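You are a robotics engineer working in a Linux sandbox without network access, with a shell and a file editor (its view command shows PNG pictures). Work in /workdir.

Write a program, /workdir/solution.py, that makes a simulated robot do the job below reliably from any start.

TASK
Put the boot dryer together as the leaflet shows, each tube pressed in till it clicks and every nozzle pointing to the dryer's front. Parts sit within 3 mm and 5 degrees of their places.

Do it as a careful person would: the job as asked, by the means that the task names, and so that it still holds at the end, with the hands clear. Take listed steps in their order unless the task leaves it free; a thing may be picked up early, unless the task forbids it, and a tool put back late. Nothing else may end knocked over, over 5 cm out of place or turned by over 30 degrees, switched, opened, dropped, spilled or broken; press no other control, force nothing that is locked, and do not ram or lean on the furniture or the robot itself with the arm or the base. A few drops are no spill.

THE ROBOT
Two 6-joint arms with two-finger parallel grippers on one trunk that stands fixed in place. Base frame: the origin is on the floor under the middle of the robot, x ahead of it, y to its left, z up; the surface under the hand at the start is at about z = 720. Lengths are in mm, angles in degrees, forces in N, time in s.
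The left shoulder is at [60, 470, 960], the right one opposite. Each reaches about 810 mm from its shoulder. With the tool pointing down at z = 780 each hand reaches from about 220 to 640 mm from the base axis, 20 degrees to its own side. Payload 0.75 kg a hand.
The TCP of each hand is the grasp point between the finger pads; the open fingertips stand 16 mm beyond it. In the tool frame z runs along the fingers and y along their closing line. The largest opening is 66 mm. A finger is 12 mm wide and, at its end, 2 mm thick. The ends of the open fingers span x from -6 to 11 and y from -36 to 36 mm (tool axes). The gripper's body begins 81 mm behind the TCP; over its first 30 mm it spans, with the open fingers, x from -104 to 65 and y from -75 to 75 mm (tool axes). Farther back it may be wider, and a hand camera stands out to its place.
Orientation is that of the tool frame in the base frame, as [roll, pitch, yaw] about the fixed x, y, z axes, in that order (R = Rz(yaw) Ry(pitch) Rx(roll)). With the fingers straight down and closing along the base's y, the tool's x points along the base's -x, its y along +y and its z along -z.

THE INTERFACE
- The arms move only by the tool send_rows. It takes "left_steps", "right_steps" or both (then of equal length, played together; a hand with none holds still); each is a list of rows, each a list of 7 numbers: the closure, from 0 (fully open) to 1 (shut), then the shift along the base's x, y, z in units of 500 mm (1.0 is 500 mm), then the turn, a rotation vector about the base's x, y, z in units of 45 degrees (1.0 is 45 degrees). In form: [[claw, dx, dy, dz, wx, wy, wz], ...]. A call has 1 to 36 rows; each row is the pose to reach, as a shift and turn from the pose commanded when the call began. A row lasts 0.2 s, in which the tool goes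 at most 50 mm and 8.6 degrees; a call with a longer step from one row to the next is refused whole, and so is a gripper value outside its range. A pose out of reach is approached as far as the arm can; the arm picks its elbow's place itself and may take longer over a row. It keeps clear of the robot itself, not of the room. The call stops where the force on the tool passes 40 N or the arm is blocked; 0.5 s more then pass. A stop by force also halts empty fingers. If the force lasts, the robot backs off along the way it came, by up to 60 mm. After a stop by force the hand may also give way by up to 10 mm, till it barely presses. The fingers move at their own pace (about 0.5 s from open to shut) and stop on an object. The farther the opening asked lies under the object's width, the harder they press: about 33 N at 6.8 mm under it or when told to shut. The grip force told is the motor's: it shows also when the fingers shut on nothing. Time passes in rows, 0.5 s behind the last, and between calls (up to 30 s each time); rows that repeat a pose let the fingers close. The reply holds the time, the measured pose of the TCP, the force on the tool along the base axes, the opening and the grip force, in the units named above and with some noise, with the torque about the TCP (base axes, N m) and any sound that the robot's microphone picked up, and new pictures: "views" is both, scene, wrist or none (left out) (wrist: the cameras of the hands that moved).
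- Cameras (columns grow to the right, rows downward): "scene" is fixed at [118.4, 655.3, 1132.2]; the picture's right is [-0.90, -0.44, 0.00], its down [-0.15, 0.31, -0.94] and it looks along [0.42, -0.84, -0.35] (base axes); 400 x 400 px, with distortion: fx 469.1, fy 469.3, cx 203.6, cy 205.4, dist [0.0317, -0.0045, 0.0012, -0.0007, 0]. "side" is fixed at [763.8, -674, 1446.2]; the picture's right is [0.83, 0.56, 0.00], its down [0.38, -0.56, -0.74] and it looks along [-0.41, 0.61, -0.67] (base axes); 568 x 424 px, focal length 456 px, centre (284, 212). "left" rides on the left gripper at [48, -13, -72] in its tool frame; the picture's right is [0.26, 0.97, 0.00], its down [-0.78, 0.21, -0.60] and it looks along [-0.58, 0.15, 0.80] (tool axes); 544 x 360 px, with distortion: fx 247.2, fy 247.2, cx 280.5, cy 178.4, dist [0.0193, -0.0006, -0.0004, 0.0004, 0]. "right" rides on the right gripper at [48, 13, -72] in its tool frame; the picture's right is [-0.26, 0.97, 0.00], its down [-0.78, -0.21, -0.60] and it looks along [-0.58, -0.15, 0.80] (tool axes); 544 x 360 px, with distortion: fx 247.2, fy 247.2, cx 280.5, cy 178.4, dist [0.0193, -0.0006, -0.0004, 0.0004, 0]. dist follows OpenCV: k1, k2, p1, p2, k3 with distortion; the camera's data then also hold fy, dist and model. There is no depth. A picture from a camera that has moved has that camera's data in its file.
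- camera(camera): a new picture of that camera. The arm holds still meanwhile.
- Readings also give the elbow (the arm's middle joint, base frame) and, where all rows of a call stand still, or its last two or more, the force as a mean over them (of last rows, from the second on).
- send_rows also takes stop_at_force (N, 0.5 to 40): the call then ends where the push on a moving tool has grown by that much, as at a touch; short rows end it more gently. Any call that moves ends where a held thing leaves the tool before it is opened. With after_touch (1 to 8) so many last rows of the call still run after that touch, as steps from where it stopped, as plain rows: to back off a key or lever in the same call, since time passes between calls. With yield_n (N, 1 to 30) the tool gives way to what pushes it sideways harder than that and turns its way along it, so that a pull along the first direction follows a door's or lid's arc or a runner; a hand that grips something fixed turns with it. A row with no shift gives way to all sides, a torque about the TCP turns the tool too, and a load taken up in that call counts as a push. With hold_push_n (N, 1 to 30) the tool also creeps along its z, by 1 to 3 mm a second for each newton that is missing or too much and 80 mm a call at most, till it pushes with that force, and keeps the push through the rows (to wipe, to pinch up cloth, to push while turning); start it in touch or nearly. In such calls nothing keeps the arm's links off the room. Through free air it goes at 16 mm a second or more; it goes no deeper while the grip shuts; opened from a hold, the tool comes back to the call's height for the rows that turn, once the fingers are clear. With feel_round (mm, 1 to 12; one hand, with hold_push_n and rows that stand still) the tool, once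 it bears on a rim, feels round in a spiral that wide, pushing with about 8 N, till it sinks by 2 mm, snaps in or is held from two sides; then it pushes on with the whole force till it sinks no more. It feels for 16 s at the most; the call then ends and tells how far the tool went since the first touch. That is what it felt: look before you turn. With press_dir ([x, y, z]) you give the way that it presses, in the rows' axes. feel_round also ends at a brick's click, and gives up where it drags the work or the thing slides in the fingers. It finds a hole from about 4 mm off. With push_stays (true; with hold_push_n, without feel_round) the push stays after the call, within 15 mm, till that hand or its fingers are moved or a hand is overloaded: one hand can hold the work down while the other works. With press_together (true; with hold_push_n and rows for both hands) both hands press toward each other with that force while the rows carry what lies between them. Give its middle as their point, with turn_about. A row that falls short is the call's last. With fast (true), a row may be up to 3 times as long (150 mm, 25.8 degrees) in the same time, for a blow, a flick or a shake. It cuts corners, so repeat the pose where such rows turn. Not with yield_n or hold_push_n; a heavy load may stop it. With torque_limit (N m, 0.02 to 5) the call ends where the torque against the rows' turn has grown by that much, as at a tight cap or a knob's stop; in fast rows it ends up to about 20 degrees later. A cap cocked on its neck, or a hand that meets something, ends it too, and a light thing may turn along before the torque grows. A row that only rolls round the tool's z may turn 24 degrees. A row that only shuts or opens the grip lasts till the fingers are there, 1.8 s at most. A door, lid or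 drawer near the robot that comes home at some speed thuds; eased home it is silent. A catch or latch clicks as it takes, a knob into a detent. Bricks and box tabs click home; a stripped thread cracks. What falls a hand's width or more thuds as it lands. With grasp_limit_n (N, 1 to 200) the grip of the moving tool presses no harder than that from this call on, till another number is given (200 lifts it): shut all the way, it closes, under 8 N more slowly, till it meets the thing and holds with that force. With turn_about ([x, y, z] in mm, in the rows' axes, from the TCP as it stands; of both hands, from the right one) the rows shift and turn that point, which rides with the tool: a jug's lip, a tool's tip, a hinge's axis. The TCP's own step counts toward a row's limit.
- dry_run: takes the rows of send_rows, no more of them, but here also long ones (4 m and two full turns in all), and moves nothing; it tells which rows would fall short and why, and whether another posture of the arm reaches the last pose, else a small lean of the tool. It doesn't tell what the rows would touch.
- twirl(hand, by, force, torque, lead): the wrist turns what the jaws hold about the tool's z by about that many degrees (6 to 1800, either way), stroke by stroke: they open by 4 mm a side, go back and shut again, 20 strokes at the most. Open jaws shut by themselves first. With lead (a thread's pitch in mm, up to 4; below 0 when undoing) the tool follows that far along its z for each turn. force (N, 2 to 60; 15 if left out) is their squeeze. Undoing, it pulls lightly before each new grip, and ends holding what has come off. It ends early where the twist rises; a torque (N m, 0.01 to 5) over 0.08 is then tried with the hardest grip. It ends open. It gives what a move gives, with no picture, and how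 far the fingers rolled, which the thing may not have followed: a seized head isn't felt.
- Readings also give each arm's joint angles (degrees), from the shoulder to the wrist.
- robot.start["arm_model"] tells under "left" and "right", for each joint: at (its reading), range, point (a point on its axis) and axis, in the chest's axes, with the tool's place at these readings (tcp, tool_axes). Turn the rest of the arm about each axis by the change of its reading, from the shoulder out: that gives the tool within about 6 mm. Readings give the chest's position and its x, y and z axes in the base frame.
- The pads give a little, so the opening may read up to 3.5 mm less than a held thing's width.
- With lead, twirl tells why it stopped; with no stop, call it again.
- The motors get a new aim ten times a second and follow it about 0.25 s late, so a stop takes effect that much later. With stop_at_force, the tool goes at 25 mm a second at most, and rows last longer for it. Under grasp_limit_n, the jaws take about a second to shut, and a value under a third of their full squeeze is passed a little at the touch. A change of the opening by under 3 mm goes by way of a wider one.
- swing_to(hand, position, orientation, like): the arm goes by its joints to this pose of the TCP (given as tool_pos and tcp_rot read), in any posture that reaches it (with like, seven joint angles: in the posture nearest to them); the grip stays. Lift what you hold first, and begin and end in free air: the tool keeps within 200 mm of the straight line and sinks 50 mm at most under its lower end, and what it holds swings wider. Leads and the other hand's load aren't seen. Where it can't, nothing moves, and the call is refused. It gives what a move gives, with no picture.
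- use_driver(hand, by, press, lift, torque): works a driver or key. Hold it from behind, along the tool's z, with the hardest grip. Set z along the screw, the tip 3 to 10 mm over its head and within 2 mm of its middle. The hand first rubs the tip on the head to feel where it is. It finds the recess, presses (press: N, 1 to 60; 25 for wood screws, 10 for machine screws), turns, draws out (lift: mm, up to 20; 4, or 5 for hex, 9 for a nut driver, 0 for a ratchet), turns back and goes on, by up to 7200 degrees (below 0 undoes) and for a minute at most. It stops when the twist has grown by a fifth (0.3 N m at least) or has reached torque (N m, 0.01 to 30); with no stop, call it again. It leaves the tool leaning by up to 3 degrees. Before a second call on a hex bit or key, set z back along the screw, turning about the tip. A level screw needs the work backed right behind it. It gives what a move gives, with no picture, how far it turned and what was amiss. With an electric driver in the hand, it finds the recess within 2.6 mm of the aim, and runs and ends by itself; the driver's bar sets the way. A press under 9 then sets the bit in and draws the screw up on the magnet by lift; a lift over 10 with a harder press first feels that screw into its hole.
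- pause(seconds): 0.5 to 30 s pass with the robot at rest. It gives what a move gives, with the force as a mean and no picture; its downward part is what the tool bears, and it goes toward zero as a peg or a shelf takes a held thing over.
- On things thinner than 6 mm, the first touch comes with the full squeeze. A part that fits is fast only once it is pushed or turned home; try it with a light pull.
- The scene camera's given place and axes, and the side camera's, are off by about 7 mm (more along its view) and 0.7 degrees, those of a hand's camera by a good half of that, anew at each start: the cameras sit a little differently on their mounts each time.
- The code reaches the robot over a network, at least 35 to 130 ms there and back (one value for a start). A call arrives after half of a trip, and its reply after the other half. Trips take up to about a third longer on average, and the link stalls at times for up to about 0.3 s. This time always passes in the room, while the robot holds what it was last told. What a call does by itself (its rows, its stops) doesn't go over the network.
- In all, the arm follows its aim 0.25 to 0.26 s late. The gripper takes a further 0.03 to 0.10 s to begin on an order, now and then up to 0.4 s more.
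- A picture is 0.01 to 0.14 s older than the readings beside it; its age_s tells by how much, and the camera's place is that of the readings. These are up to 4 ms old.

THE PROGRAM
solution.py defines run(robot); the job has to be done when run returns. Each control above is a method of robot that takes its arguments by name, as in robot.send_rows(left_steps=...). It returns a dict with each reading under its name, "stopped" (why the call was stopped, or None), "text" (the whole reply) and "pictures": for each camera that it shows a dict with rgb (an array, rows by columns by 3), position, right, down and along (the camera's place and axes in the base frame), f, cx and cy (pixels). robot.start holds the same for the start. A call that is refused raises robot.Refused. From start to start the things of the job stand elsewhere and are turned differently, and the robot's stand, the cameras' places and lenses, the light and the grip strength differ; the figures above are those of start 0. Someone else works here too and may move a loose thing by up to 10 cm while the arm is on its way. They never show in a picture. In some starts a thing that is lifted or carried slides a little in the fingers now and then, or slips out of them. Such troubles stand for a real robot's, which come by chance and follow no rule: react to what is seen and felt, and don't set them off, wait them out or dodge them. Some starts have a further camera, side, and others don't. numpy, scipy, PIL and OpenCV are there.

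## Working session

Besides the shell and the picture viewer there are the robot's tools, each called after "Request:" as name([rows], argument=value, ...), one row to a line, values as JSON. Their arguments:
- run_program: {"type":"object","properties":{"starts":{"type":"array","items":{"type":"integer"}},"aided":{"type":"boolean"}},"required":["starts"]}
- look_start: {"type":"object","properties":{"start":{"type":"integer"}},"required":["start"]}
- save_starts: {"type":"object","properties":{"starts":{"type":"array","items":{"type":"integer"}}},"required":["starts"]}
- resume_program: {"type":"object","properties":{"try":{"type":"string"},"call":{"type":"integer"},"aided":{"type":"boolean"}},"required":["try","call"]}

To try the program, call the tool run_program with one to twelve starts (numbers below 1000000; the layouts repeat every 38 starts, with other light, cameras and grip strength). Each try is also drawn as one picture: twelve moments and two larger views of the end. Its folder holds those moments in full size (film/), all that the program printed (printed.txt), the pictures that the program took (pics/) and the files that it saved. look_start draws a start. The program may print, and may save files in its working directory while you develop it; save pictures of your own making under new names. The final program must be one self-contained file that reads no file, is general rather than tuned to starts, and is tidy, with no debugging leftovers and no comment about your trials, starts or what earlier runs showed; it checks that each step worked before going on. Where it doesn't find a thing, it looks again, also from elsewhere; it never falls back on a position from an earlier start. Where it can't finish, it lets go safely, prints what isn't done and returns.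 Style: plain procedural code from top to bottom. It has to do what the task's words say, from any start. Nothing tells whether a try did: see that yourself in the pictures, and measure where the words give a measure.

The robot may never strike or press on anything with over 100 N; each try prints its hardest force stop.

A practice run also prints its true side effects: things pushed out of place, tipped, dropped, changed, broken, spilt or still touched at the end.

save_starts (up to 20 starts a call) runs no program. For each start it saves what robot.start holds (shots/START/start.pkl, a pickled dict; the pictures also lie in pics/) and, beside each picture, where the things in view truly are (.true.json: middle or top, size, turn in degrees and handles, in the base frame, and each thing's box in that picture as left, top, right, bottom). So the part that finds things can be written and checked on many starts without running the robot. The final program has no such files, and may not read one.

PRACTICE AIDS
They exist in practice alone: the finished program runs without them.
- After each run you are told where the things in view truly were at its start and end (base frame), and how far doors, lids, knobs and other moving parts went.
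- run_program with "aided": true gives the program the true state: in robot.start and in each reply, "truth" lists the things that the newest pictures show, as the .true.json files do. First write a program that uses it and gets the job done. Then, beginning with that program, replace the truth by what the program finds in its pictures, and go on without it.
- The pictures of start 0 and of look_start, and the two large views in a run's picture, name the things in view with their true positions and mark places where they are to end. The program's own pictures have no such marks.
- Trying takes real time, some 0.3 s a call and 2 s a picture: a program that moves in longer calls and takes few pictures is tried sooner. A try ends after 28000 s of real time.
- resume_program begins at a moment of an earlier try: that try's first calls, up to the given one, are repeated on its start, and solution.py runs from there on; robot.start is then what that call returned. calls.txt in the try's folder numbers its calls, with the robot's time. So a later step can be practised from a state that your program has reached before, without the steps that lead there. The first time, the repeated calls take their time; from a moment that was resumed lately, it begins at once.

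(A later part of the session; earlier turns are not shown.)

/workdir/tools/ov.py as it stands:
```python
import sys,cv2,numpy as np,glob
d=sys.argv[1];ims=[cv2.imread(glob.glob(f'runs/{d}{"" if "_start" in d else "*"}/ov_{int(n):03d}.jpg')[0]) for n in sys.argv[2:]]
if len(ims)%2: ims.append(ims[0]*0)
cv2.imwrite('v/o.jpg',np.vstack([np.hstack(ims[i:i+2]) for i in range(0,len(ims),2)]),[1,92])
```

Request:
run_program(starts=[39,49,45,61,73,74,60,54,67,44,62,42], aided=true)

```text
start 39: the program ran to its end; ended at 783 s after 418 calls; force stops 0; side effects: none; picture: runs/017_start39/film.png
truly, at the start (base frame, mm): orange nozzle middle [511.0, -155.0, 781.0], turned -55.0 degrees; orange nozzle middle [402.0, -265.0, 781.0], turned -30.0 degrees; teal nozzle middle [520.0, -244.0, 774.0], turned -140.0 degrees; teal nozzle middle [403.0, -142.0, 774.0], turned -115.0 degrees; long dryer tube middle [525.0, 390.0, 809.0], turned -90.0 degrees; long dryer tube middle [323.0, 201.0, 749.0], turned -47.0 degrees; short dryer tube middle [525.0, 285.0, 777.0], turned -90.0 degrees; short dryer tube middle [410.0, 390.0, 777.0], turned -90.0 degrees; boot dryer base middle [470.0, 70.0, 769.0], turned -90.0 degrees; boot dryer work board middle [440.0, 70.0, 735.0], turned -90.0 degrees
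truly, at the end (base frame, mm): orange nozzle middle [496.0, -5.0, 978.0], turned -90.0 degrees; orange nozzle middle [496.0, 145.0, 978.0], turned -89.0 degrees; teal nozzle middle [423.0, 25.0, 905.0], turned -90.0 degrees; teal nozzle middle [423.0, 115.0, 905.0], turned -90.0 degrees; long dryer tube middle [512.0, -5.0, 869.0], turned -88.0 degrees; long dryer tube middle [512.0, 145.0, 869.0], turned -54.0 degrees; short dryer tube middle [430.0, 115.0, 836.0], turned -35.0 degrees; short dryer tube middle [430.0, 25.0, 836.0], turned 3.0 degrees

start 49: the program ran to its end; ended at 695 s after 382 calls; force stops 0; side effects: none; picture: runs/017_start49/film.png
truly, at the start (base frame, mm): orange nozzle middle [461.0, -205.0, 781.0], turned -55.0 degrees; orange nozzle middle [352.0, -315.0, 781.0], turned -30.0 degrees; teal nozzle middle [470.0, -294.0, 774.0], turned -140.0 degrees; teal nozzle middle [353.0, -192.0, 774.0], turned -115.0 degrees; long dryer tube middle [475.0, 340.0, 809.0], turned -90.0 degrees; long dryer tube middle [259.0, 171.0, 749.0], turned -59.0 degrees; short dryer tube middle [475.0, 235.0, 777.0], turned -90.0 degrees; short dryer tube middle [360.0, 340.0, 777.0], turned -90.0 degrees; boot dryer base middle [420.0, 20.0, 769.0], turned -90.0 degrees; boot dryer work board middle [390.0, 20.0, 735.0], turned -90.0 degrees; leaflet middle [682.0, -15.0, 853.0], turned -90.0 degrees
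truly, at the end (base frame, mm): orange nozzle middle [446.0, -55.0, 978.0], turned -90.0 degrees; orange nozzle middle [446.0, 95.0, 978.0], turned -89.0 degrees; teal nozzle middle [373.0, -25.0, 905.0], turned -89.0 degrees; teal nozzle middle [373.0, 65.0, 905.0], turned -89.0 degrees; long dryer tube middle [463.0, -55.0, 869.0], turned -70.0 degrees; long dryer tube middle [462.0, 95.0, 869.0], turned 103.0 degrees; short dryer tube middle [381.0, -25.0, 836.0], turned 19.0 degrees; short dryer tube middle [380.0, 65.0, 836.0], turned 20.0 degrees

start 45: the program ran to its end; ended at 752 s after 427 calls; force stops 0; side effects: none; picture: runs/017_start45/film.png
truly, at the start (base frame, mm): orange nozzle middle [511.0, -255.0, 781.0], turned -55.0 degrees; orange nozzle middle [337.0, -312.0, 749.0], turned -81.0 degrees; teal nozzle middle [520.0, -344.0, 774.0], turned -140.0 degrees; teal nozzle middle [403.0, -242.0, 774.0], turned -115.0 degrees; long dryer tube middle [525.0, 290.0, 809.0], turned -90.0 degrees; long dryer tube middle [410.0, 185.0, 809.0], turned -90.0 degrees; short dryer tube middle [525.0, 185.0, 777.0], turned -90.0 degrees; short dryer tube middle [410.0, 290.0, 777.0], turned -90.0 degrees; boot dryer base middle [470.0, -30.0, 769.0], turned -90.0 degrees; boot dryer work board middle [440.0, -30.0, 735.0], turned -90.0 degrees
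truly, at the end (base frame, mm): orange nozzle middle [496.0, -105.0, 978.0], turned -91.0 degrees; orange nozzle middle [497.0, 45.0, 978.0], turned -91.0 degrees; teal nozzle middle [424.0, -75.0, 905.0], turned -90.0 degrees; teal nozzle middle [424.0, 15.0, 905.0], turned -90.0 degrees; long dryer tube middle [513.0, -105.0, 869.0], turned -32.0 degrees; long dryer tube middle [513.0, 45.0, 869.0], turned -180.0 degrees; short dryer tube middle [431.0, 15.0, 836.0], turned -40.0 degrees; short dryer tube middle [431.0, -75.0, 836.0], turned -159.0 degrees

start 61: the program ran to its end; ended at 674 s after 388 calls; force stops 0; side effects: none; picture: runs/017_start61/film.png
truly, at the start (base frame, mm): orange nozzle middle [547.0, -319.0, 781.0], turned 94.0 degrees; orange nozzle middle [452.0, -415.0, 781.0], turned -30.0 degrees; teal nozzle middle [570.0, -394.0, 774.0], turned -140.0 degrees; teal nozzle middle [453.0, -292.0, 774.0], turned -115.0 degrees; long dryer tube middle [575.0, 240.0, 809.0], turned -90.0 degrees; long dryer tube middle [460.0, 135.0, 809.0], turned -90.0 degrees; short dryer tube middle [575.0, 135.0, 777.0], turned -90.0 degrees; short dryer tube middle [460.0, 240.0, 777.0], turned -90.0 degrees; boot dryer base middle [520.0, -80.0, 769.0], turned -90.0 degrees; boot dryer work board middle [490.0, -80.0, 735.0], turned -90.0 degrees
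truly, at the end (base frame, mm): orange nozzle middle [546.0, -155.0, 978.0], turned -90.0 degrees; orange nozzle middle [546.0, -5.0, 978.0], turned -89.0 degrees; teal nozzle middle [473.0, -124.0, 905.0], turned -90.0 degrees; teal nozzle middle [474.0, -35.0, 905.0], turned -90.0 degrees; long dryer tube middle [563.0, -5.0, 869.0], turned -82.0 degrees; long dryer tube middle [563.0, -155.0, 869.0], turned -70.0 degrees; short dryer tube middle [481.0, -125.0, 836.0], turned -135.0 degrees; short dryer tube middle [481.0, -35.0, 836.0], turned -155.0 degrees

start 73: the program ran to its end; ended at 851 s after 462 calls; force stops 0; side effects: none; picture: runs/017_start73/film.png
truly, at the start (base frame, mm): orange nozzle middle [461.0, -154.0, 781.0], turned -55.0 degrees; orange nozzle middle [361.0, -220.0, 781.0], turned -23.0 degrees; teal nozzle middle [470.0, -244.0, 774.0], turned -140.0 degrees; teal nozzle middle [353.0, -142.0, 774.0], turned -115.0 degrees; long dryer tube middle [475.0, 390.0, 809.0], turned -90.0 degrees; long dryer tube middle [360.0, 285.0, 809.0], turned -90.0 degrees; short dryer tube middle [475.0, 285.0, 777.0], turned -90.0 degrees; short dryer tube middle [360.0, 390.0, 777.0], turned -90.0 degrees; boot dryer base middle [420.0, 70.0, 769.0], turned -90.0 degrees; boot dryer work board middle [390.0, 70.0, 735.0], turned -90.0 degrees; leaflet middle [685.0, -43.0, 853.0], turned -93.0 degrees
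truly, at the end (base frame, mm): orange nozzle middle [446.0, 145.0, 978.0], turned -90.0 degrees; orange nozzle middle [446.0, -5.0, 978.0], turned -90.0 degrees; teal nozzle middle [373.0, 25.0, 905.0], turned -90.0 degrees; teal nozzle middle [373.0, 115.0, 905.0], turned -91.0 degrees; long dryer tube middle [462.0, -5.0, 869.0], turned -86.0 degrees; long dryer tube middle [462.0, 145.0, 869.0], turned 100.0 degrees; short dryer tube middle [380.0, 25.0, 836.0], turned 29.0 degrees; short dryer tube middle [380.0, 115.0, 836.0], turned 15.0 degrees

start 74: the program ran to its end; ended at 799 s after 417 calls; force stops 0; side effects: none; picture: runs/017_start74/film.png
truly, at the start (base frame, mm): orange nozzle middle [411.0, -354.0, 781.0], turned -55.0 degrees; orange nozzle middle [302.0, -464.0, 781.0], turned -30.0 degrees; teal nozzle middle [420.0, -444.0, 774.0], turned -140.0 degrees; teal nozzle middle [303.0, -342.0, 774.0], turned -115.0 degrees; long dryer tube middle [425.0, 190.0, 809.0], turned -90.0 degrees; long dryer tube middle [290.0, 65.0, 810.0], turned -100.0 degrees; short dryer tube middle [425.0, 85.0, 777.0], turned -90.0 degrees; short dryer tube middle [310.0, 190.0, 777.0], turned -90.0 degrees; boot dryer base middle [370.0, -130.0, 769.0], turned -90.0 degrees; boot dryer work board middle [340.0, -130.0, 735.0], turned -90.0 degrees; leaflet middle [651.0, -150.0, 853.0], turned -98.0 degrees
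truly, at the end (base frame, mm): orange nozzle middle [396.0, -205.0, 978.0], turned -90.0 degrees; orange nozzle middle [396.0, -55.0, 978.0], turned -90.0 degrees; teal nozzle middle [323.0, -85.0, 905.0], turned -90.0 degrees; teal nozzle middle [323.0, -175.0, 905.0], turned -89.0 degrees; long dryer tube middle [413.0, -55.0, 869.0], turned 9.0 degrees; long dryer tube middle [412.0, -205.0, 869.0], turned -100.0 degrees; short dryer tube middle [331.0, -85.0, 836.0], turned -6.0 degrees; short dryer tube middle [330.0, -175.0, 836.0], turned 9.0 degrees

start 60: the program ran to its end; ended at 763 s after 420 calls; force stops 0; side effects: none; picture: runs/017_start60/film.png
truly, at the start (base frame, mm): orange nozzle middle [411.0, -305.0, 781.0], turned -55.0 degrees; orange nozzle middle [302.0, -415.0, 781.0], turned -30.0 degrees; teal nozzle middle [420.0, -394.0, 774.0], turned -140.0 degrees; teal nozzle middle [303.0, -292.0, 774.0], turned -115.0 degrees; long dryer tube middle [425.0, 240.0, 809.0], turned -90.0 degrees; long dryer tube middle [290.0, 115.0, 810.0], turned 24.0 degrees; short dryer tube middle [425.0, 135.0, 777.0], turned -90.0 degrees; short dryer tube middle [310.0, 240.0, 777.0], turned -90.0 degrees; boot dryer base middle [370.0, -80.0, 769.0], turned -90.0 degrees; boot dryer work board middle [340.0, -80.0, 735.0], turned -90.0 degrees; leaflet middle [627.0, -75.0, 853.0], turned -89.0 degrees
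truly, at the end (base frame, mm): orange nozzle middle [396.0, -155.0, 978.0], turned -90.0 degrees; orange nozzle middle [396.0, -5.0, 978.0], turned -90.0 degrees; teal nozzle middle [323.0, -35.0, 905.0], turned -89.0 degrees; teal nozzle middle [323.0, -125.0, 905.0], turned -90.0 degrees; long dryer tube middle [412.0, -5.0, 869.0], turned 5.0 degrees; long dryer tube middle [413.0, -155.0, 869.0], turned 24.0 degrees; short dryer tube middle [330.0, -35.0, 836.0], turned -106.0 degrees; short dryer tube middle [331.0, -125.0, 836.0], turned 16.0 degrees

start 54: the program ran to its end; ended at 1364 s after 419 calls; force stops 0; side effects: none; picture: runs/017_start54/film.png
truly, at the start (base frame, mm): orange nozzle middle [511.0, -355.0, 781.0], turned -55.0 degrees; orange nozzle middle [402.0, -465.0, 781.0], turned -30.0 degrees; teal nozzle middle [520.0, -444.0, 774.0], turned -140.0 degrees; teal nozzle middle [403.0, -342.0, 774.0], turned -115.0 degrees; long dryer tube middle [525.0, 190.0, 809.0], turned -90.0 degrees; long dryer tube middle [410.0, 85.0, 809.0], turned -90.0 degrees; short dryer tube middle [525.0, 85.0, 777.0], turned -90.0 degrees; short dryer tube middle [410.0, 190.0, 777.0], turned -90.0 degrees; boot dryer base middle [470.0, -130.0, 769.0], turned -90.0 degrees; boot dryer work board middle [440.0, -130.0, 735.0], turned -90.0 degrees; leaflet middle [741.0, -198.0, 853.0], turned -82.0 degrees
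truly, at the end (base frame, mm): orange nozzle middle [495.0, -54.0, 978.0], turned -91.0 degrees; orange nozzle middle [329.0, 30.0, 749.0], turned -2.0 degrees; teal nozzle middle [520.0, -445.0, 774.0], turned -137.0 degrees; teal nozzle middle [403.0, -342.0, 774.0], turned -115.0 degrees; long dryer tube middle [512.0, -55.0, 869.0], turned -21.0 degrees; long dryer tube middle [512.0, -205.0, 869.0], turned -2.0 degrees; short dryer tube middle [525.0, 85.0, 777.0], turned -90.0 degrees; short dryer tube middle [410.0, 190.0, 777.0], turned -90.0 degrees
Not done: the right orange nozzle is not in its place.
Not done: the right short tube is not in its place.
Not done: the left short tube is not in its place.
Not done: the left teal nozzle is not in its place.
Not done: the right teal nozzle is not in its place.

start 67: the program ran to its end; ended at 680 s after 381 calls; force stops 0; side effects: none; picture: runs/017_start67/film.png
truly, at the start (base frame, mm): orange nozzle middle [561.0, -205.0, 781.0], turned -55.0 degrees; orange nozzle middle [452.0, -315.0, 781.0], turned -30.0 degrees; teal nozzle middle [570.0, -294.0, 774.0], turned -140.0 degrees; teal nozzle middle [453.0, -192.0, 774.0], turned -115.0 degrees; long dryer tube middle [575.0, 340.0, 809.0], turned -90.0 degrees; long dryer tube middle [460.0, 235.0, 809.0], turned -90.0 degrees; short dryer tube middle [575.0, 235.0, 777.0], turned -90.0 degrees; short dryer tube middle [460.0, 340.0, 777.0], turned -90.0 degrees; boot dryer base middle [520.0, 20.0, 769.0], turned -90.0 degrees; boot dryer work board middle [490.0, 20.0, 735.0], turned -90.0 degrees
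truly, at the end (base frame, mm): orange nozzle middle [545.0, -55.0, 978.0], turned -90.0 degrees; orange nozzle middle [545.0, 94.0, 978.0], turned -88.0 degrees; teal nozzle middle [472.0, -25.0, 905.0], turned -90.0 degrees; teal nozzle middle [472.0, 65.0, 905.0], turned -89.0 degrees; long dryer tube middle [562.0, -55.0, 869.0], turned -81.0 degrees; long dryer tube middle [562.0, 95.0, 869.0], turned -172.0 degrees; short dryer tube middle [480.0, 65.0, 836.0], turned -35.0 degrees; short dryer tube middle [480.0, -25.0, 836.0], turned -148.0 degrees

start 44: the program ran to its end; ended at 1511 s after 551 calls; force stops 1, the hardest at 40 N; side effects: none; picture: runs/017_start44/film.png
truly, at the start (base frame, mm): orange nozzle middle [561.0, -254.0, 781.0], turned -55.0 degrees; orange nozzle middle [452.0, -364.0, 781.0], turned -30.0 degrees; teal nozzle middle [570.0, -344.0, 774.0], turned -140.0 degrees; teal nozzle middle [453.0, -242.0, 774.0], turned -115.0 degrees; long dryer tube middle [575.0, 290.0, 809.0], turned -90.0 degrees; long dryer tube middle [460.0, 185.0, 809.0], turned -90.0 degrees; short dryer tube middle [575.0, 185.0, 777.0], turned -90.0 degrees; short dryer tube middle [460.0, 290.0, 777.0], turned -90.0 degrees; boot dryer base middle [520.0, -30.0, 769.0], turned -90.0 degrees; boot dryer work board middle [490.0, -30.0, 735.0], turned -90.0 degrees
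truly, at the end (base frame, mm): orange nozzle middle [546.0, -108.0, 978.0], turned -91.0 degrees; orange nozzle middle [551.0, 42.0, 978.0], turned -91.0 degrees; teal nozzle middle [477.0, 15.0, 905.0], turned -92.0 degrees; teal nozzle middle [416.0, -224.0, 760.0], turned -96.0 degrees; long dryer tube middle [563.0, -108.0, 869.0], turned -33.0 degrees; long dryer tube middle [568.0, 42.0, 869.0], turned 179.0 degrees; short dryer tube middle [485.0, 14.0, 836.0], turned -36.0 degrees; short dryer tube middle [482.0, -76.0, 836.0], turned -151.0 degrees
Not done: the right teal nozzle is not in its place.

start 62: the program ran to its end; ended at 699 s after 419 calls; force stops 0; side effects: none; picture: runs/017_start62/film.png
truly, at the start (base frame, mm): orange nozzle middle [411.0, -255.0, 781.0], turned -55.0 degrees; orange nozzle middle [302.0, -365.0, 781.0], turned -30.0 degrees; teal nozzle middle [420.0, -344.0, 774.0], turned -140.0 degrees; teal nozzle middle [303.0, -242.0, 774.0], turned -115.0 degrees; long dryer tube middle [425.0, 290.0, 809.0], turned -90.0 degrees; long dryer tube middle [310.0, 185.0, 809.0], turned -90.0 degrees; short dryer tube middle [425.0, 185.0, 777.0], turned -90.0 degrees; short dryer tube middle [310.0, 290.0, 777.0], turned -90.0 degrees; boot dryer base middle [370.0, -30.0, 769.0], turned -90.0 degrees; boot dryer work board middle [340.0, -30.0, 735.0], turned -90.0 degrees; leaflet middle [646.0, 45.0, 853.0], turned -92.0 degrees
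truly, at the end (base frame, mm): orange nozzle middle [396.0, -105.0, 978.0], turned -90.0 degrees; orange nozzle middle [396.0, 46.0, 978.0], turned -90.0 degrees; teal nozzle middle [323.0, 15.0, 905.0], turned -89.0 degrees; teal nozzle middle [323.0, -75.0, 905.0], turned -90.0 degrees; long dryer tube middle [413.0, -105.0, 869.0], turned -73.0 degrees; long dryer tube middle [412.0, 45.0, 869.0], turned 138.0 degrees; short dryer tube middle [331.0, -75.0, 836.0], turned -6.0 degrees; short dryer tube middle [330.0, 15.0, 836.0], turned 24.0 degrees

start 42: the program ran to its end; ended at 717 s after 404 calls; force stops 0; side effects: none; picture: runs/017_start42/film.png
truly, at the start (base frame, mm): orange nozzle middle [511.0, -205.0, 781.0], turned -55.0 degrees; orange nozzle middle [402.0, -315.0, 781.0], turned -30.0 degrees; teal nozzle middle [520.0, -294.0, 774.0], turned -140.0 degrees; teal nozzle middle [403.0, -192.0, 774.0], turned -115.0 degrees; long dryer tube middle [525.0, 340.0, 809.0], turned -90.0 degrees; long dryer tube middle [410.0, 235.0, 809.0], turned -90.0 degrees; short dryer tube middle [525.0, 235.0, 777.0], turned -90.0 degrees; short dryer tube middle [410.0, 340.0, 777.0], turned -90.0 degrees; boot dryer base middle [470.0, 20.0, 769.0], turned -90.0 degrees; boot dryer work board middle [440.0, 20.0, 735.0], turned -90.0 degrees; leaflet middle [747.0, 35.0, 853.0], turned -84.0 degrees
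truly, at the end (base frame, mm): orange nozzle middle [496.0, -61.0, 978.0], turned -94.0 degrees; orange nozzle middle [504.0, 89.0, 978.0], turned -92.0 degrees; teal nozzle middle [425.0, -27.0, 905.0], turned -93.0 degrees; teal nozzle middle [430.0, 63.0, 905.0], turned -93.0 degrees; long dryer tube middle [513.0, -62.0, 869.0], turned -80.0 degrees; long dryer tube middle [521.0, 88.0, 869.0], turned -92.0 degrees; short dryer tube middle [438.0, 63.0, 836.0], turned -35.0 degrees; short dryer tube middle [432.0, -27.0, 836.0], turned 1.0 degrees
```

```bash
cd /workdir; grep -v ' mv \| look ' runs/017_start54/dbg.txt | cut -c1-220 | sed -n '11,200p' | grep -v 'look_over\|choose_seat' | head -90
```

```text
 < survey 4 = True  
> work_on seat[41.8 -75.3 57.9] cpu 30
> grasp plan(1.5 right long@[-60.9 212.7 -0.7] h42 t60 rel20) cpu 43
> set_down plan(1.5 right long@[-59.5 213.9 -0.6] h42 t60 rel20) cpu 49
 < hover right seat[41.6 -75.5 58.0] 90 = True [0.5 0.9 29.2] 
 < lower right seat[42.1 -75.7 58.0] 90 = True [0.2 -0.2 0.2] 
 < insert right seat[42.1 -75.7 58.0] 90 = True [0.2 -0.2 0.2] 
> let_go right cpu 56
 < sits_right seat[41.8 -75.4 58.0] long@[42.1 -75.8 58.2] 2.35 = True  [0.3 -0.3 0.2] yaw 90.5 lean 0.2
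 < work_on seat[41.8 -75.3 57.9] = True  
> work_on seat[41.6 74.6 58.1] cpu 57
> grasp plan(1.0 left long@[53.3 317.7 -0.4] h42 t60 rel-90) cpu 59
> set_down plan(1.0 left long@[54.7 318.3 -0.6] h42 t60 rel-90) cpu 72
 < hover left seat[41.8 74.3 58.2] 70 = True [-1.4 0.1 27.1] 
 < lower left seat[41.9 74.3 58.2] 70 = True [1.8 -0.8 -0.6] 
 < insert left seat[41.9 74.3 58.2] 70 = True [1.8 -0.8 -0.6] 
> let_go left cpu 78
 < sits_right seat[42.0 74.1 58.1] long@[44.2 73.4 57.9] 2.35 = True  [2.2 -0.7 -0.2] yaw 70.8 lean 0.9
 < work_on seat[41.6 74.6 58.1] = True  
> work_on seat? cpu 79
> grasp plan(2.9 right orange@[-59.8 -319.1 1.5] h38 t40 rel0) cpu 85
> set_down plan(2.9 right orange@[-59.4 -318.7 0.7] h38 t40 rel0) cpu 101
> lay_down right cpu 105
 < lower right seat[-140.6 202.2 55.2] 0 = True [-0.7 1.7 10.2] 
> let_go right cpu 114
 !! FAILED is_there view orange@[-141.3 203.9 65.4]
 < sits_right seat[41.1 74.2 198.5] orange@[-141.3 203.9 65.4] 2.35 = False  [-182.2 129.9 -133.1] yaw -65.5 lean 138.5
 < work_on seat? = True  
> survey 2 cpu 116
  finds orange 168 cpu 122 0.00[-58.3 -319.8 2.1]y47t1 0.00[-57.1 -320.1 2.7]y150t1 0.00[-57.0 -319.6 2.3]y165t2
  finds orange 960 cpu 130 0.38[-128.2 193.6 1.1]y0t1 0.31[-128.2 196.0 0.5]y-2t3 0.25[-142.0 195.3 -0.3]y112t3 0.24[-140.6 226.5 14.4]y79t67 0.20[-123.4 209.3 15.5]y57t66 0.20[-131.9 105.8 23.1]y-15t88
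  finds orange 168 cpu 135 0.00[-58.3 -319.8 2.1]y47t1 0.00[-57.2 -320.1 2.8]y149t1 0.00[-57.0 -319.6 2.3]y165t2
  finds orange 768 cpu 143 0.22[-3.0 -135.2 57.4]y-47t2 0.22[5.8 -126.5 56.6]y-38t0 0.19[-142.4 203.5 0.4]y84t1 0.15[-149.2 115.7 19.0]y-33t89 0.13[-148.2 204.7 0.3]y52t1 0.12[-135.8 208.1 10.3]y68t65
  finds orange 168 cpu 148 0.00[-58.3 -319.8 2.1]y47t1 0.00[-57.2 -320.1 2.8]y149t1 0.00[-57.0 -319.6 2.3]y165t2
  finds orange 576 cpu 154 0.28[6.8 -127.5 56.2]y-13t1 0.22[-3.0 -135.2 57.4]y-47t2 0.22[5.8 -126.5 56.6]y-38t0 0.10[79.4 -209.8 13.2]y88t66 0.07[96.7 -225.0 18.0]y150t91 0.03[85.3 -326.2 21.6]y-165t89
  finds orange 168 cpu 160 0.00[-60.7 -320.8 2.7]y88t1 0.00[-60.8 -320.7 2.5]y15t1 0.00[-60.8 -320.7 2.6]y77t1
  finds orange 384 cpu 164 0.12[-131.7 207.8 -0.3]y16t0 0.10[-134.0 205.2 0.8]y-128t2 0.10[-131.5 209.1 -0.3]y30t1 0.09[42.6 -345.5 8.2]y1t92 0.05[-104.1 164.4 22.4]y28t89 0.05[43.9 -347.4 1.8]y82t68
  finds orange 168 cpu 169 0.00[-60.6 -320.7 2.6]y88t1 0.00[-60.8 -320.7 2.5]y15t1 0.00[-60.8 -320.7 2.6]y77t1
  finds orange 384 cpu 173 0.11[-130.5 210.0 0.1]y30t1 0.09[42.6 -345.5 8.2]y1t92 0.06[-134.1 205.5 0.4]y-123t1 0.05[-133.3 206.9 0.5]y16t0 0.05[43.9 -347.4 1.8]y82t68 0.02[58.2 -351.5 9.6]y135t90
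  finds orange 168 cpu 178 0.00[-60.6 -320.7 2.6]y88t1 0.00[-60.8 -320.7 2.5]y15t1 0.00[-60.4 -320.8 2.6]y136t1
  finds orange 288 cpu 180 0.46[20.8 -132.9 57.5]y-30t4 0.44[20.6 -132.8 57.5]y-58t5 0.44[20.3 -131.9 58.2]y-44t3
  finds orange 168 cpu 188 0.00[-58.7 -320.7 3.0]y75t1 0.00[-57.6 -320.6 3.2]y87t2 0.00[-57.1 -319.9 2.8]y134t0
  finds orange 576 cpu 193 0.19[18.4 -307.3 17.2]y-134t63 0.16[61.6 -219.7 19.1]y3t92 0.15[18.1 -328.5 14.6]y-116t63
  finds orange 168 cpu 200 0.00[-57.4 -320.0 2.2]y75t2 0.00[-57.5 -320.0 2.2]y150t2 0.00[-58.7 -321.7 2.5]y45t1
  finds orange 384 cpu 203 0.20[18.4 -307.3 17.2]y-134t63 0.19[55.2 -261.7 0.3]y23t2 0.16[61.6 -219.7 19.1]y3t92
  finds orange 168 cpu 209 0.04[-61.7 -316.5 2.3]y76t2 0.00[-57.6 -321.8 2.2]y155t3 0.00[-61.8 -317.8 2.9]y120t2
  finds orange 96 cpu 211 0.11[117.0 -453.4 -11.3]y-24t2 0.09[138.4 -471.5 2.6]y-36t67 0.08[80.6 -459.3 8.2]y88t90 0.07[130.3 -488.7 -11.9]y180t1 0.04[172.8 -516.4 10.1]y32t90 0.03[165.7 -529.4 8.2]y16t92
  finds orange 168 cpu 217 0.04[-61.7 -316.4 2.3]y76t2 0.00[-57.5 -320.3 2.0]y152t2 0.00[-61.8 -317.8 2.8]y120t2
  finds orange 384 cpu 222 0.18[119.3 -451.1 -12.2]y-20t2 0.11[103.6 -446.9 8.4]y61t89 0.10[121.7 -446.1 9.6]y44t89 0.09[157.2 -473.0 2.3]y-31t65 0.07[116.2 -433.1 3.0]y124t69 0.06[164.2 -463.8 8.8]y-89t90
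  finds orange 168 cpu 227 0.00[-61.5 -317.1 2.1]y-46t3 0.00[-58.9 -316.7 -0.7]y-145t3 0.00[-61.2 -316.8 0.1]y-91t3
  finds orange 384 cpu 232 0.06[115.5 -429.1 4.8]y118t69
  finds orange 168 cpu 237 0.00[-58.3 -318.8 -1.8]y180t1 0.00[-57.1 -323.9 -3.2]y117t5 0.00[-57.2 -317.1 -0.9]y-143t4
  finds orange 288 cpu 241 
  finds orange 168 cpu 246 0.00[-58.6 -318.2 0.1]y-141t0 0.00[-59.3 -316.7 -1.7]y-94t2 0.00[-57.6 -317.9 2.4]y-126t2
  finds orange 192 cpu 249 
  finds orange 168 cpu 255 0.00[-57.8 -318.0 2.1]y-174t1 0.00[-58.4 -318.1 0.4]y-136t2 0.00[-57.8 -316.9 2.1]y-124t3
  finds orange 480 cpu 260 
 < survey 2 = False  
> work_on seat[41.5 74.4 198.4] cpu 260
> grasp plan(10.5 right orange@[55.2 -215.7 1.6] h38 t20 rel0) cpu 265
> set_down plan(10.5 right orange@[55.4 -215.0 1.4] h38 t20 rel0) cpu 269
 < hover right seat[41.4 74.4 198.4] 40 = True [-0.8 -0.2 27.4] 
 < lower right seat[41.6 74.3 198.3] 40 = True [-0.2 -0.3 1.7] 
 < insert right seat[41.6 74.3 198.3] 40 = True [-0.5 -0.5 1.2] 
> turn_to right seat[41.7 74.2 198.5] 40 cpu 277
 < turn_to right seat[41.7 74.2 198.5] 40 = None [-0.5 -0.5 1.2] 
> let_go right cpu 277
 < sits_right seat[41.6 74.2 198.5] orange@[41.8 74.9 197.5] 2.50 = False  [0.3 0.7 -1.0] yaw 40.4 lean 0.2
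 < work_on seat[41.5 74.4 198.4] = True  
> survey 2 cpu 279
  finds orange 168 cpu 287 0.00[57.1 -214.1 2.1]y106t2 0.00[55.6 -215.7 2.5]y138t2 0.00[56.6 -215.7 3.0]y92t4 0.00[-58.4 -319.6 1.9]y58t1 0.00[-58.3 -320.0 2.3]y-60t1 0.00[-59.0 -319.1 1.4]y-16t1
  finds orange 576 cpu 293 0.30[-129.6 193.9 -0.7]y-1t6 0.26[-130.7 203.0 -2.8]y9t3 0.21[-144.4 215.1 17.3]y29t86 0.20[-135.7 202.4 0.7]y106t1 0.20[-147.8 115.6 16.9]y-31t91 0.17[-146.3 221.6 21.1]y32t94
  finds orange 168 cpu 299 0.00[55.2 -216.3 2.9]y133t1 0.00[55.0 -216.4 3.0]y76t1 0.00[55.3 -216.3 2.7]y106t2 0.00[-58.4 -319.6 1.9]y58t1 0.00[-58.3 -320.1 2.5]y-59t1 0.00[-59.0 -319.1 1.4]y-16t1
  finds orange 384 cpu 304 0.28[-141.8 196.7 -3.0]y-0t3 0.22[-151.2 113.6 14.8]y-95t66 0.19[-141.8 195.2 -0.1]y-136t1 0.18[-153.8 216.5 16.3]y81t59 0.17[-141.5 205.0 -1.4]y82t5 0.16[-153.2 218.1 14.5]y81t60
  finds orange 168 cpu 311 0.00[55.2 -216.3 2.9]y133t1 0.00[55.0 -216.4 3.0]y76t1 0.00[55.4 -216.7 2.9]y95t4 0.00[-58.4 -319.6 1.9]y58t1 0.00[-58.3 -320.1 2.5]y-59t1
  finds orange 384 cpu 315 0.44[-138.6 193.9 -0.5]y0t3 0.20[-158.4 214.8 19.4]y44t89 0.19[-144.8 214.6 21.0]y31t88 0.18[-144.9 102.1 22.1]y-31t89 0.14[-140.3 206.9 0.3]y83t4 0.10[-145.1 202.2 0.2]y101t3
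  finds orange 168 cpu 323 0.06[56.0 -216.7 2.5]y135t2 0.06[55.4 -216.6 2.8]y165t2 0.05[56.2 -216.5 2.6]y150t1 0.00[-58.8 -321.1 2.8]y136t1 0.00[-60.8 -320.7 2.5]y15t1 0.00[-60.2 -320.5 2.4]y77t1
  finds orange 288 cpu 327 0.00[208.7 -427.1 9.5]y105t90 0.00[127.1 -503.7 9.5]y165t90 0.00[140.6 -514.3 9.5]y180t90 0.00[197.6 -442.1 2.6]y60t65 0.00[159.7 -440.8 9.5]y150t90 0.00[163.7 -383.9 -11.5]y-75t0
  finds orange 168 cpu 333 0.07[56.0 -216.7 2.5]y135t2 0.05[56.1 -216.5 2.6]y150t1 0.05[55.5 -216.4 2.6]y165t2 0.00[-58.8 -321.1 2.8]y136t1 0.00[-60.8 -320.7 2.5]y15t1 0.00[-60.2 -320.5 2.4]y77t1
  finds orange 288 cpu 337 0.00[208.7 -427.1 9.5]y105t90 0.00[127.1 -503.7 9.5]y165t90 0.00[140.6 -514.3 9.5]y180t90 0.00[197.6 -442.1 2.6]y60t65 0.00[142.1 -446.3 9.5]y-165t90 0.00[131.1 -388.7 -11.5]y-165t0
  finds orange 168 cpu 342 0.08[56.3 -216.5 2.6]y135t1 0.07[55.4 -216.3 2.6]y150t1 0.07[54.5 -216.7 2.3]y-180t1 0.00[-58.8 -321.1 2.8]y136t1 0.00[-60.8 -320.7 2.5]y15t1 0.00[-60.2 -320.5 2.4]y77t1
  finds orange 0 cpu 342 
  finds orange 168 cpu 352 0.09[56.8 -215.9 2.7]y135t1 0.08[56.3 -215.9 2.8]y-180t1 0.07[56.5 -215.7 2.8]y150t1 0.00[-57.1 -319.7 2.7]y134t1 0.00[-57.8 -320.5 3.1]y149t0 0.00[-58.8 -320.6 3.1]y65t2
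  finds orange 192 cpu 354 0.22[87.8 -493.0 -11.1]y-57t1 0.14[135.1 -463.9 3.4]y-52t64 0.11[103.8 -430.6 -12.4]y-24t2 0.06[67.9 -376.5 1.2]y118t64 0.00[-85.8 -246.1 14.8]y97t66 0.00[-59.4 -349.3 16.1]y-84t63
  finds orange 168 cpu 362 0.00[-57.4 -319.9 2.1]y150t2 0.00[56.1 -216.2 2.5]y-13t5 0.00[-58.6 -321.2 2.4]y59t1 0.00[-57.3 -319.8 2.3]y164t2 0.00[55.9 -216.0 2.7]y48t1 0.00[56.0 -216.0 2.8]y120t1
  finds orange 192 cpu 364 0.22[87.8 -493.0 -11.1]y-57t1 0.14[135.1 -463.9 3.4]y-52t64 0.11[103.8 -430.6 -12.4]y-24t2 0.06[67.9 -376.5 1.2]y118t64 0.00[-85.8 -246.1 14.8]y97t66 0.00[-59.4 -349.3 16.1]y-84t63
  finds orange 168 cpu 371 0.00[-60.9 -316.3 2.3]y160t2 0.00[-58.2 -319.1 1.4]y151t2 0.00[-62.2 -317.8 2.7]y135t2 0.00[56.1 -216.2 2.5]y-13t5 0.00[55.9 -216.0 2.7]y48t2 0.00[56.0 -216.0 2.8]y120t1
  finds orange 192 cpu 374 0.13[100.0 -442.5 4.3]y134t65 0.10[80.2 -461.3 8.6]y88t89 0.09[141.6 -472.8 0.7]y-37t65 0.07[173.8 -515.2 9.0]y31t91 0.04[107.4 -453.0 -11.6]y89t3 0.00[120.4 -463.0 -11.8]y0t3
  finds orange 168 cpu 380 0.00[55.2 -217.2 2.1]y120t2 0.00[-60.9 -316.3 2.3]y160t2 0.00[-58.1 -319.1 1.4]y151t2 0.00[-62.2 -317.8 2.7]y135t2 0.00[56.8 -215.3 2.3]y135t3 0.00[54.4 -218.1 0.4]y75t4
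  finds orange 192 cpu 383 0.15[119.9 -451.9 -11.8]y-64t1 0.14[91.2 -453.9 10.3]y76t91 0.12[84.1 -461.0 8.5]y89t87 0.11[115.7 -433.7 2.1]y120t69 0.09[155.6 -472.7 -0.4]y-19t66 0.06[167.1 -466.2 8.7]y-91t92
```

```bash
cd /workdir; awk '/grasp plan\(2.9/,/survey 2/' runs/017_start54/dbg.txt | sed -E "s/ *!! \['stops so far: [0-9]+, the hardest at [0-9]+ N'\]//; s/^ +//" | cut -c1-220
```

```text
> grasp plan(2.9 right orange@[-59.8 -319.1 1.5] h38 t40 rel0) cpu 85
#89 mv l 221.6 35 [309.6 469.6 1139.8] F [5.1 -0.4 4.0] w 66.0 q [  5 -30 105  -6  88   9]  
#90 mv l 223.1 4 [277.4 470.5 1123.5] F [4.8 -1.0 3.2] w 66.0 q [  0 -35 110   0  90   0]  
#91 mv r 228.0 21 [418.1 -500.3 992.2] F [-0.1 -1.3 4.6] w 66.1 q [ -26  -12  132   61   49 -134]  
#92 look r  [0.8 -0.1 -0.0 -0.1 -0.0 -0.0] bo:0.82/34 ba:0.73/127(-0,-1,0 y0.0) lo:0.58/39 te:0.91/33 lo:0.73/58 or:0.70/115(-0,0,-1 y0.4 t1/0)
#93 mv r 230.7 7 [389.1 -486.0 825.5] F [0.2 -1.2 3.9] w 66.1 q [ -26   16  133   62   48 -135]  
#94 look r  [-0.1 1.1 0.1 -0.1 -0.1 -0.0] bo:0.84/363 ba:0.64/224(-0,-1,0 y0.1) lo:0.56/49 sh:0.66/17 or:0.75/344(1,2,-1 y-0.2) te:0.86/52 lo:0.50/65(-0,-1,-1) or:0.69/108(-1,-0,0 y0.3) te:0.73/76(0,1,-1 y0.5)
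#95 mv r 233.3 4 [399.5 -469.2 797.2] F [-6.6 3.0 4.6] w 66.1 q [ -22   21  132   68   44 -139]  
#96 look r  [-0.0 0.7 -0.2 0.0 -0.1 -0.0] bo:0.78/373 ba:0.52/116(-0,-1,0 y0.1) lo:0.60/41 or:0.69/505(0,2,-1 y-0.3) te:0.80/60 lo:0.17/36 te:0.65/40
#97 mv r 235.5 4 [413.0 -452.5 774.3] F [-5.5 0.2 4.7] w 66.1 q [ -18   27  130   74   42 -143]  
#98 look r  [-0.1 0.3 -0.0 -0.1 0.0 0.1] bo:0.71/321 ba:0.59/45 lo:0.54/31 or:0.68/185(0,2,-1 y-0.4) te:0.83/58 te:0.71/53
#99 mv r 237.7 3 [414.4 -452.6 773.6] F [-5.7 0.2 7.0] w 35.6 q [ -18   27  130   74   42 -142]  
#100 look r  [-0.4 0.0 0.1 0.1 -0.1 0.0] bo:0.66/302 or*:0.31/143(-1,2,-1 y0.6)
#100 look r  [-0.3 0.0 0.1 0.1 -0.1 0.0] bo:0.67/303 or*:0.16/79(-1,2,-1 y0.6)
#100 look r  [-0.3 0.0 0.1 0.1 -0.1 0.0] bo:0.67/303 or*:0.16/79(-1,2,-1 y0.6)
#100 look r  [-0.3 0.0 0.1 0.1 -0.1 0.0] bo:0.67/304 ba:0.18/42 or*:0.49/38 lo:0.20/32 or:0.06/57
#101 mv r 243.7 9 [413.9 -452.3 818.0] F [-1.0 0.1 -7.7] w 35.6 q [ -18   18  131   66   45 -131]  
#102 look r  [0.0 -0.1 0.0 -0.0 -0.0 0.0] bo:0.74/254 ba:0.12/119(-0,-1,0 y0.1) or*:0.15/149(-4,5,-28 y-19.3) te:0.63/17 lo:0.18/73(-0,-1,-1) or:0.07/157(-1,-0,0 y0.3) te:0.79/70(0,1,-0 y-0.1)
#102 look r  [-0.2 -0.0 0.2 -0.0 -0.0 -0.0] bo:0.79/273 ba:0.12/119(-0,-1,0 y0.1) or*:0.05/118(-4,5,-28 y-19.3) te:0.82/39 lo:0.17/73(-0,-1,-1) or:0.07/157(-1,-0,0 y0.3) te:0.82/71(0,0,-0 y-0.2)
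#102 look r  [-0.2 -0.0 0.2 -0.0 -0.0 -0.0] bo:0.79/273 ba:0.12/119(-0,-1,0 y0.1) or*:0.05/118(-4,5,-28 y-19.3) te:0.82/39 lo:0.17/73(-0,-1,-1) or:0.07/157(-1,-0,0 y0.3) te:0.82/71(0,0,-0 y-0.2)
#102 look r  [-0.2 -0.0 0.2 -0.0 -0.0 -0.0] bo:0.76/302 ba:0.11/119(-0,-1,0 y0.1) or*:0.04/97(-4,5,-28 y-19.3) te:0.82/39 lo:0.17/73(-0,-1,-1) or:0.07/157(-1,-0,0 y0.3) te:0.82/71(0,0,-0 y-0.2)
#102 look r  [-0.1 -0.1 0.2 -0.0 -0.0 0.0] bo:0.83/292 ba:0.19/46 or*:0.16/239(6,23,-15 y-149.6 t127/0) te:0.82/37 lo:0.21/40 te:0.82/70(0,0,-0 y-0.2)
#102 look r  [-0.1 -0.1 0.2 -0.0 -0.0 0.0] bo:0.82/271 ba:0.15/91(-0,-1,0 y0.1) or*:0.16/322(10,30,-33 y-24.2 t39/0) te:0.75/21 lo:0.17/73(-0,-1,-1) or:0.06/99(-1,-0,0 y0.3) te:0.83/70(0,0,-0 y-0.2)
#102 look r  [-0.1 -0.1 0.2 -0.0 -0.0 0.0] bo:0.72/365 ba:0.17/71(-0,-1,0 y0.1) or*:0.22/288(14,37,-5 y-151.7 t129/0) te:0.82/39 lo:0.17/63(-0,-1,-1) te:0.83/70(0,0,-0 y-0.2)
> set_down plan(2.9 right orange@[-59.4 -318.7 0.7] h38 t40 rel0) cpu 101
< choose_seat plan(2.9 right orange@[-59.4 -318.7 0.7] h38 t40 rel0) = None  
< choose_seat plan(2.9 right orange@[-59.4 -318.7 0.7] h38 t40 rel0) = None  
> lay_down right cpu 105
#103 mv r 267.8 23 [275.5 -13.5 913.8] F [-5.8 -9.0 -0.3] w 35.6 q [ 59  19  98  24  41 -45]  
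#104 look r  [0.0 0.2 0.1 0.1 -0.0 0.0] bo:0.63/60 ba:0.96/20 sh:0.72/97(-0,-1,-0) or*:0.21/288(-6,36,-12 y-155.1 t140/11) sh:0.40/30
#105 mv r 271.4 7 [329.9 85.7 805.1] F [-5.4 -11.4 2.8] w 35.6 q [ 59  49  68  24  41 -44]  
#106 mv r 272.5 2 [330.9 87.7 804.4] F [2.2 3.2 3.1] w 35.6 q [ 59  49  68  24  40 -45]  
#107 mv r 273.6 2 [330.7 87.6 801.7] F [1.1 0.9 4.0] w 35.6 q [ 59  49  68  25  40 -45]  
#108 mv r 274.6 2 [330.0 87.2 798.7] F [-0.5 -2.6 2.4] w 35.6 q [ 59  49  68  25  39 -45]  
#109 mv r 275.7 2 [329.7 86.3 795.1] F [-0.8 -2.7 2.7] w 35.6 q [ 59  50  68  25  39 -46]  
#110 mv r 276.8 2 [329.2 85.3 790.9] F [-2.7 -3.6 3.8] w 35.6 q [ 59  50  68  25  39 -46]  
#111 mv r 277.8 2 [329.7 86.3 789.0] F [0.6 0.7 3.4] w 35.6 q [ 59  50  68  25  39 -46]  
#112 mv r 278.9 2 [329.5 86.0 786.0] F [-0.4 1.1 3.7] w 35.6 q [ 59  51  68  25  38 -46]  
#113 mv r 280.0 2 [329.4 86.2 783.1] F [1.9 1.4 3.6] w 35.6 q [ 59  51  68  26  38 -46]  
#114 mv r 281.1 2 [329.0 85.4 779.2] F [-1.4 -2.7 4.0] w 35.6 q [ 59  51  68  26  38 -47]  
#115 mv r 282.1 2 [328.9 85.1 776.5] F [-1.7 -2.6 4.2] w 35.6 q [ 59  52  68  26  38 -47]  
#116 mv r 283.2 2 [328.3 84.1 772.3] F [-5.3 -10.2 3.7] w 35.6 q [ 59  52  68  26  38 -47]  
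#117 mv r 284.3 2 [328.6 84.5 769.8] F [-6.0 -11.6 4.5] w 35.6 q [ 59  52  68  26  38 -47]  
#118 mv r 285.4 2 [330.0 87.0 769.7] F [-2.1 -3.4 4.9] w 35.6 q [ 59  53  68  26  37 -47]  
#119 mv r 286.5 2 [330.4 88.4 769.6] F [-1.3 -2.0 6.2] w 35.6 q [ 59  53  68  27  37 -48]  
#120 mv r 287.6 2 [330.8 89.0 769.5] F [-3.4 -6.2 8.8] w 35.6 q [ 59  53  68  27  36 -48]  
#121 mv r 288.7 2 [331.0 90.0 769.3] F [-4.0 -8.1 10.7] w 35.6 q [ 59  53  68  27  36 -48]  
#122 mv r 289.6 1 [330.9 89.8 769.3] F [0.2 0.1 2.0] w 35.6 q [ 59  53  68  27  36 -48]  
< lower right seat[-140.6 202.2 55.2] 0 = True [-0.7 1.7 10.2] 
> let_go right cpu 114
#123 mv r 291.0 3 [330.2 88.4 768.0] F [3.6 5.5 -0.9] w 65.5 q [ 59  53  68  27  36 -48]  
#124 mv r 293.1 7 [331.6 54.5 825.2] F [8.2 11.7 -4.7] w 65.5 q [ 57  42  77  27  39 -49]  
#125 look r UNSURE [0.0 0.0 0.0 0.0 0.0 0.0] bo:0.89/38 sh:0.69/43 or:0.06/270(-5,88,23 y-153.5 t138/65) sh:0.76/113(-1,-2,-0 t1/0)
#125 look r UNSURE [0.0 0.0 0.0 0.0 0.0 0.0] bo:0.90/39 sh:0.68/44 or:0.07/273(-5,88,23 y-153.5 t138/65) sh:0.76/114(-1,-2,-0)
#125 look r  [-0.0 0.2 0.3 0.1 0.0 -0.0] bo:0.91/45 sh:0.69/43 or:0.31/172(-5,88,23 y-153.5 t138/65) sh:0.73/114(-1,-2,-0)
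!! FAILED is_there view orange@[-141.3 203.9 65.4]
< sits_right seat[41.1 74.2 198.5] orange@[-141.3 203.9 65.4] 2.35 = False  [-182.2 129.9 -133.1] yaw -65.5 lean 138.5
< work_on seat? = True  
> survey 2 cpu 116
```

```bash
cd /workdir; ls runs/017_start54/pics | sed -n '1,5p'; python3 - <<'E'
import glob,cv2,numpy as np
d='runs/017_start54/pics/'
fs=sorted(glob.glob(d+'*.png'));print([f.split('/')[-1] for f in fs][20:45])
E
python3 tools/ov.py 017_start54 98 100 102 104
```

```text
000_left.json
000_left.png
000_right.json
000_right.png
000_scene.json
['071_left.png', '073_left.png', '075_left.png', '077_left.png', '080_left.png', '083_left.png', '085_left.png', '087_left.png', '090_left.png', '107_left.png', '112_right.png', '114_right.png', '116_right.png', '119_right.png', '121_right.png', '123_right.png', '126_right.png', '148_right.png', '153_left.png', '156_left.png', '160_left.png', '164_left.png', '167_left.png', '171_left.png', '174_left.png']
```

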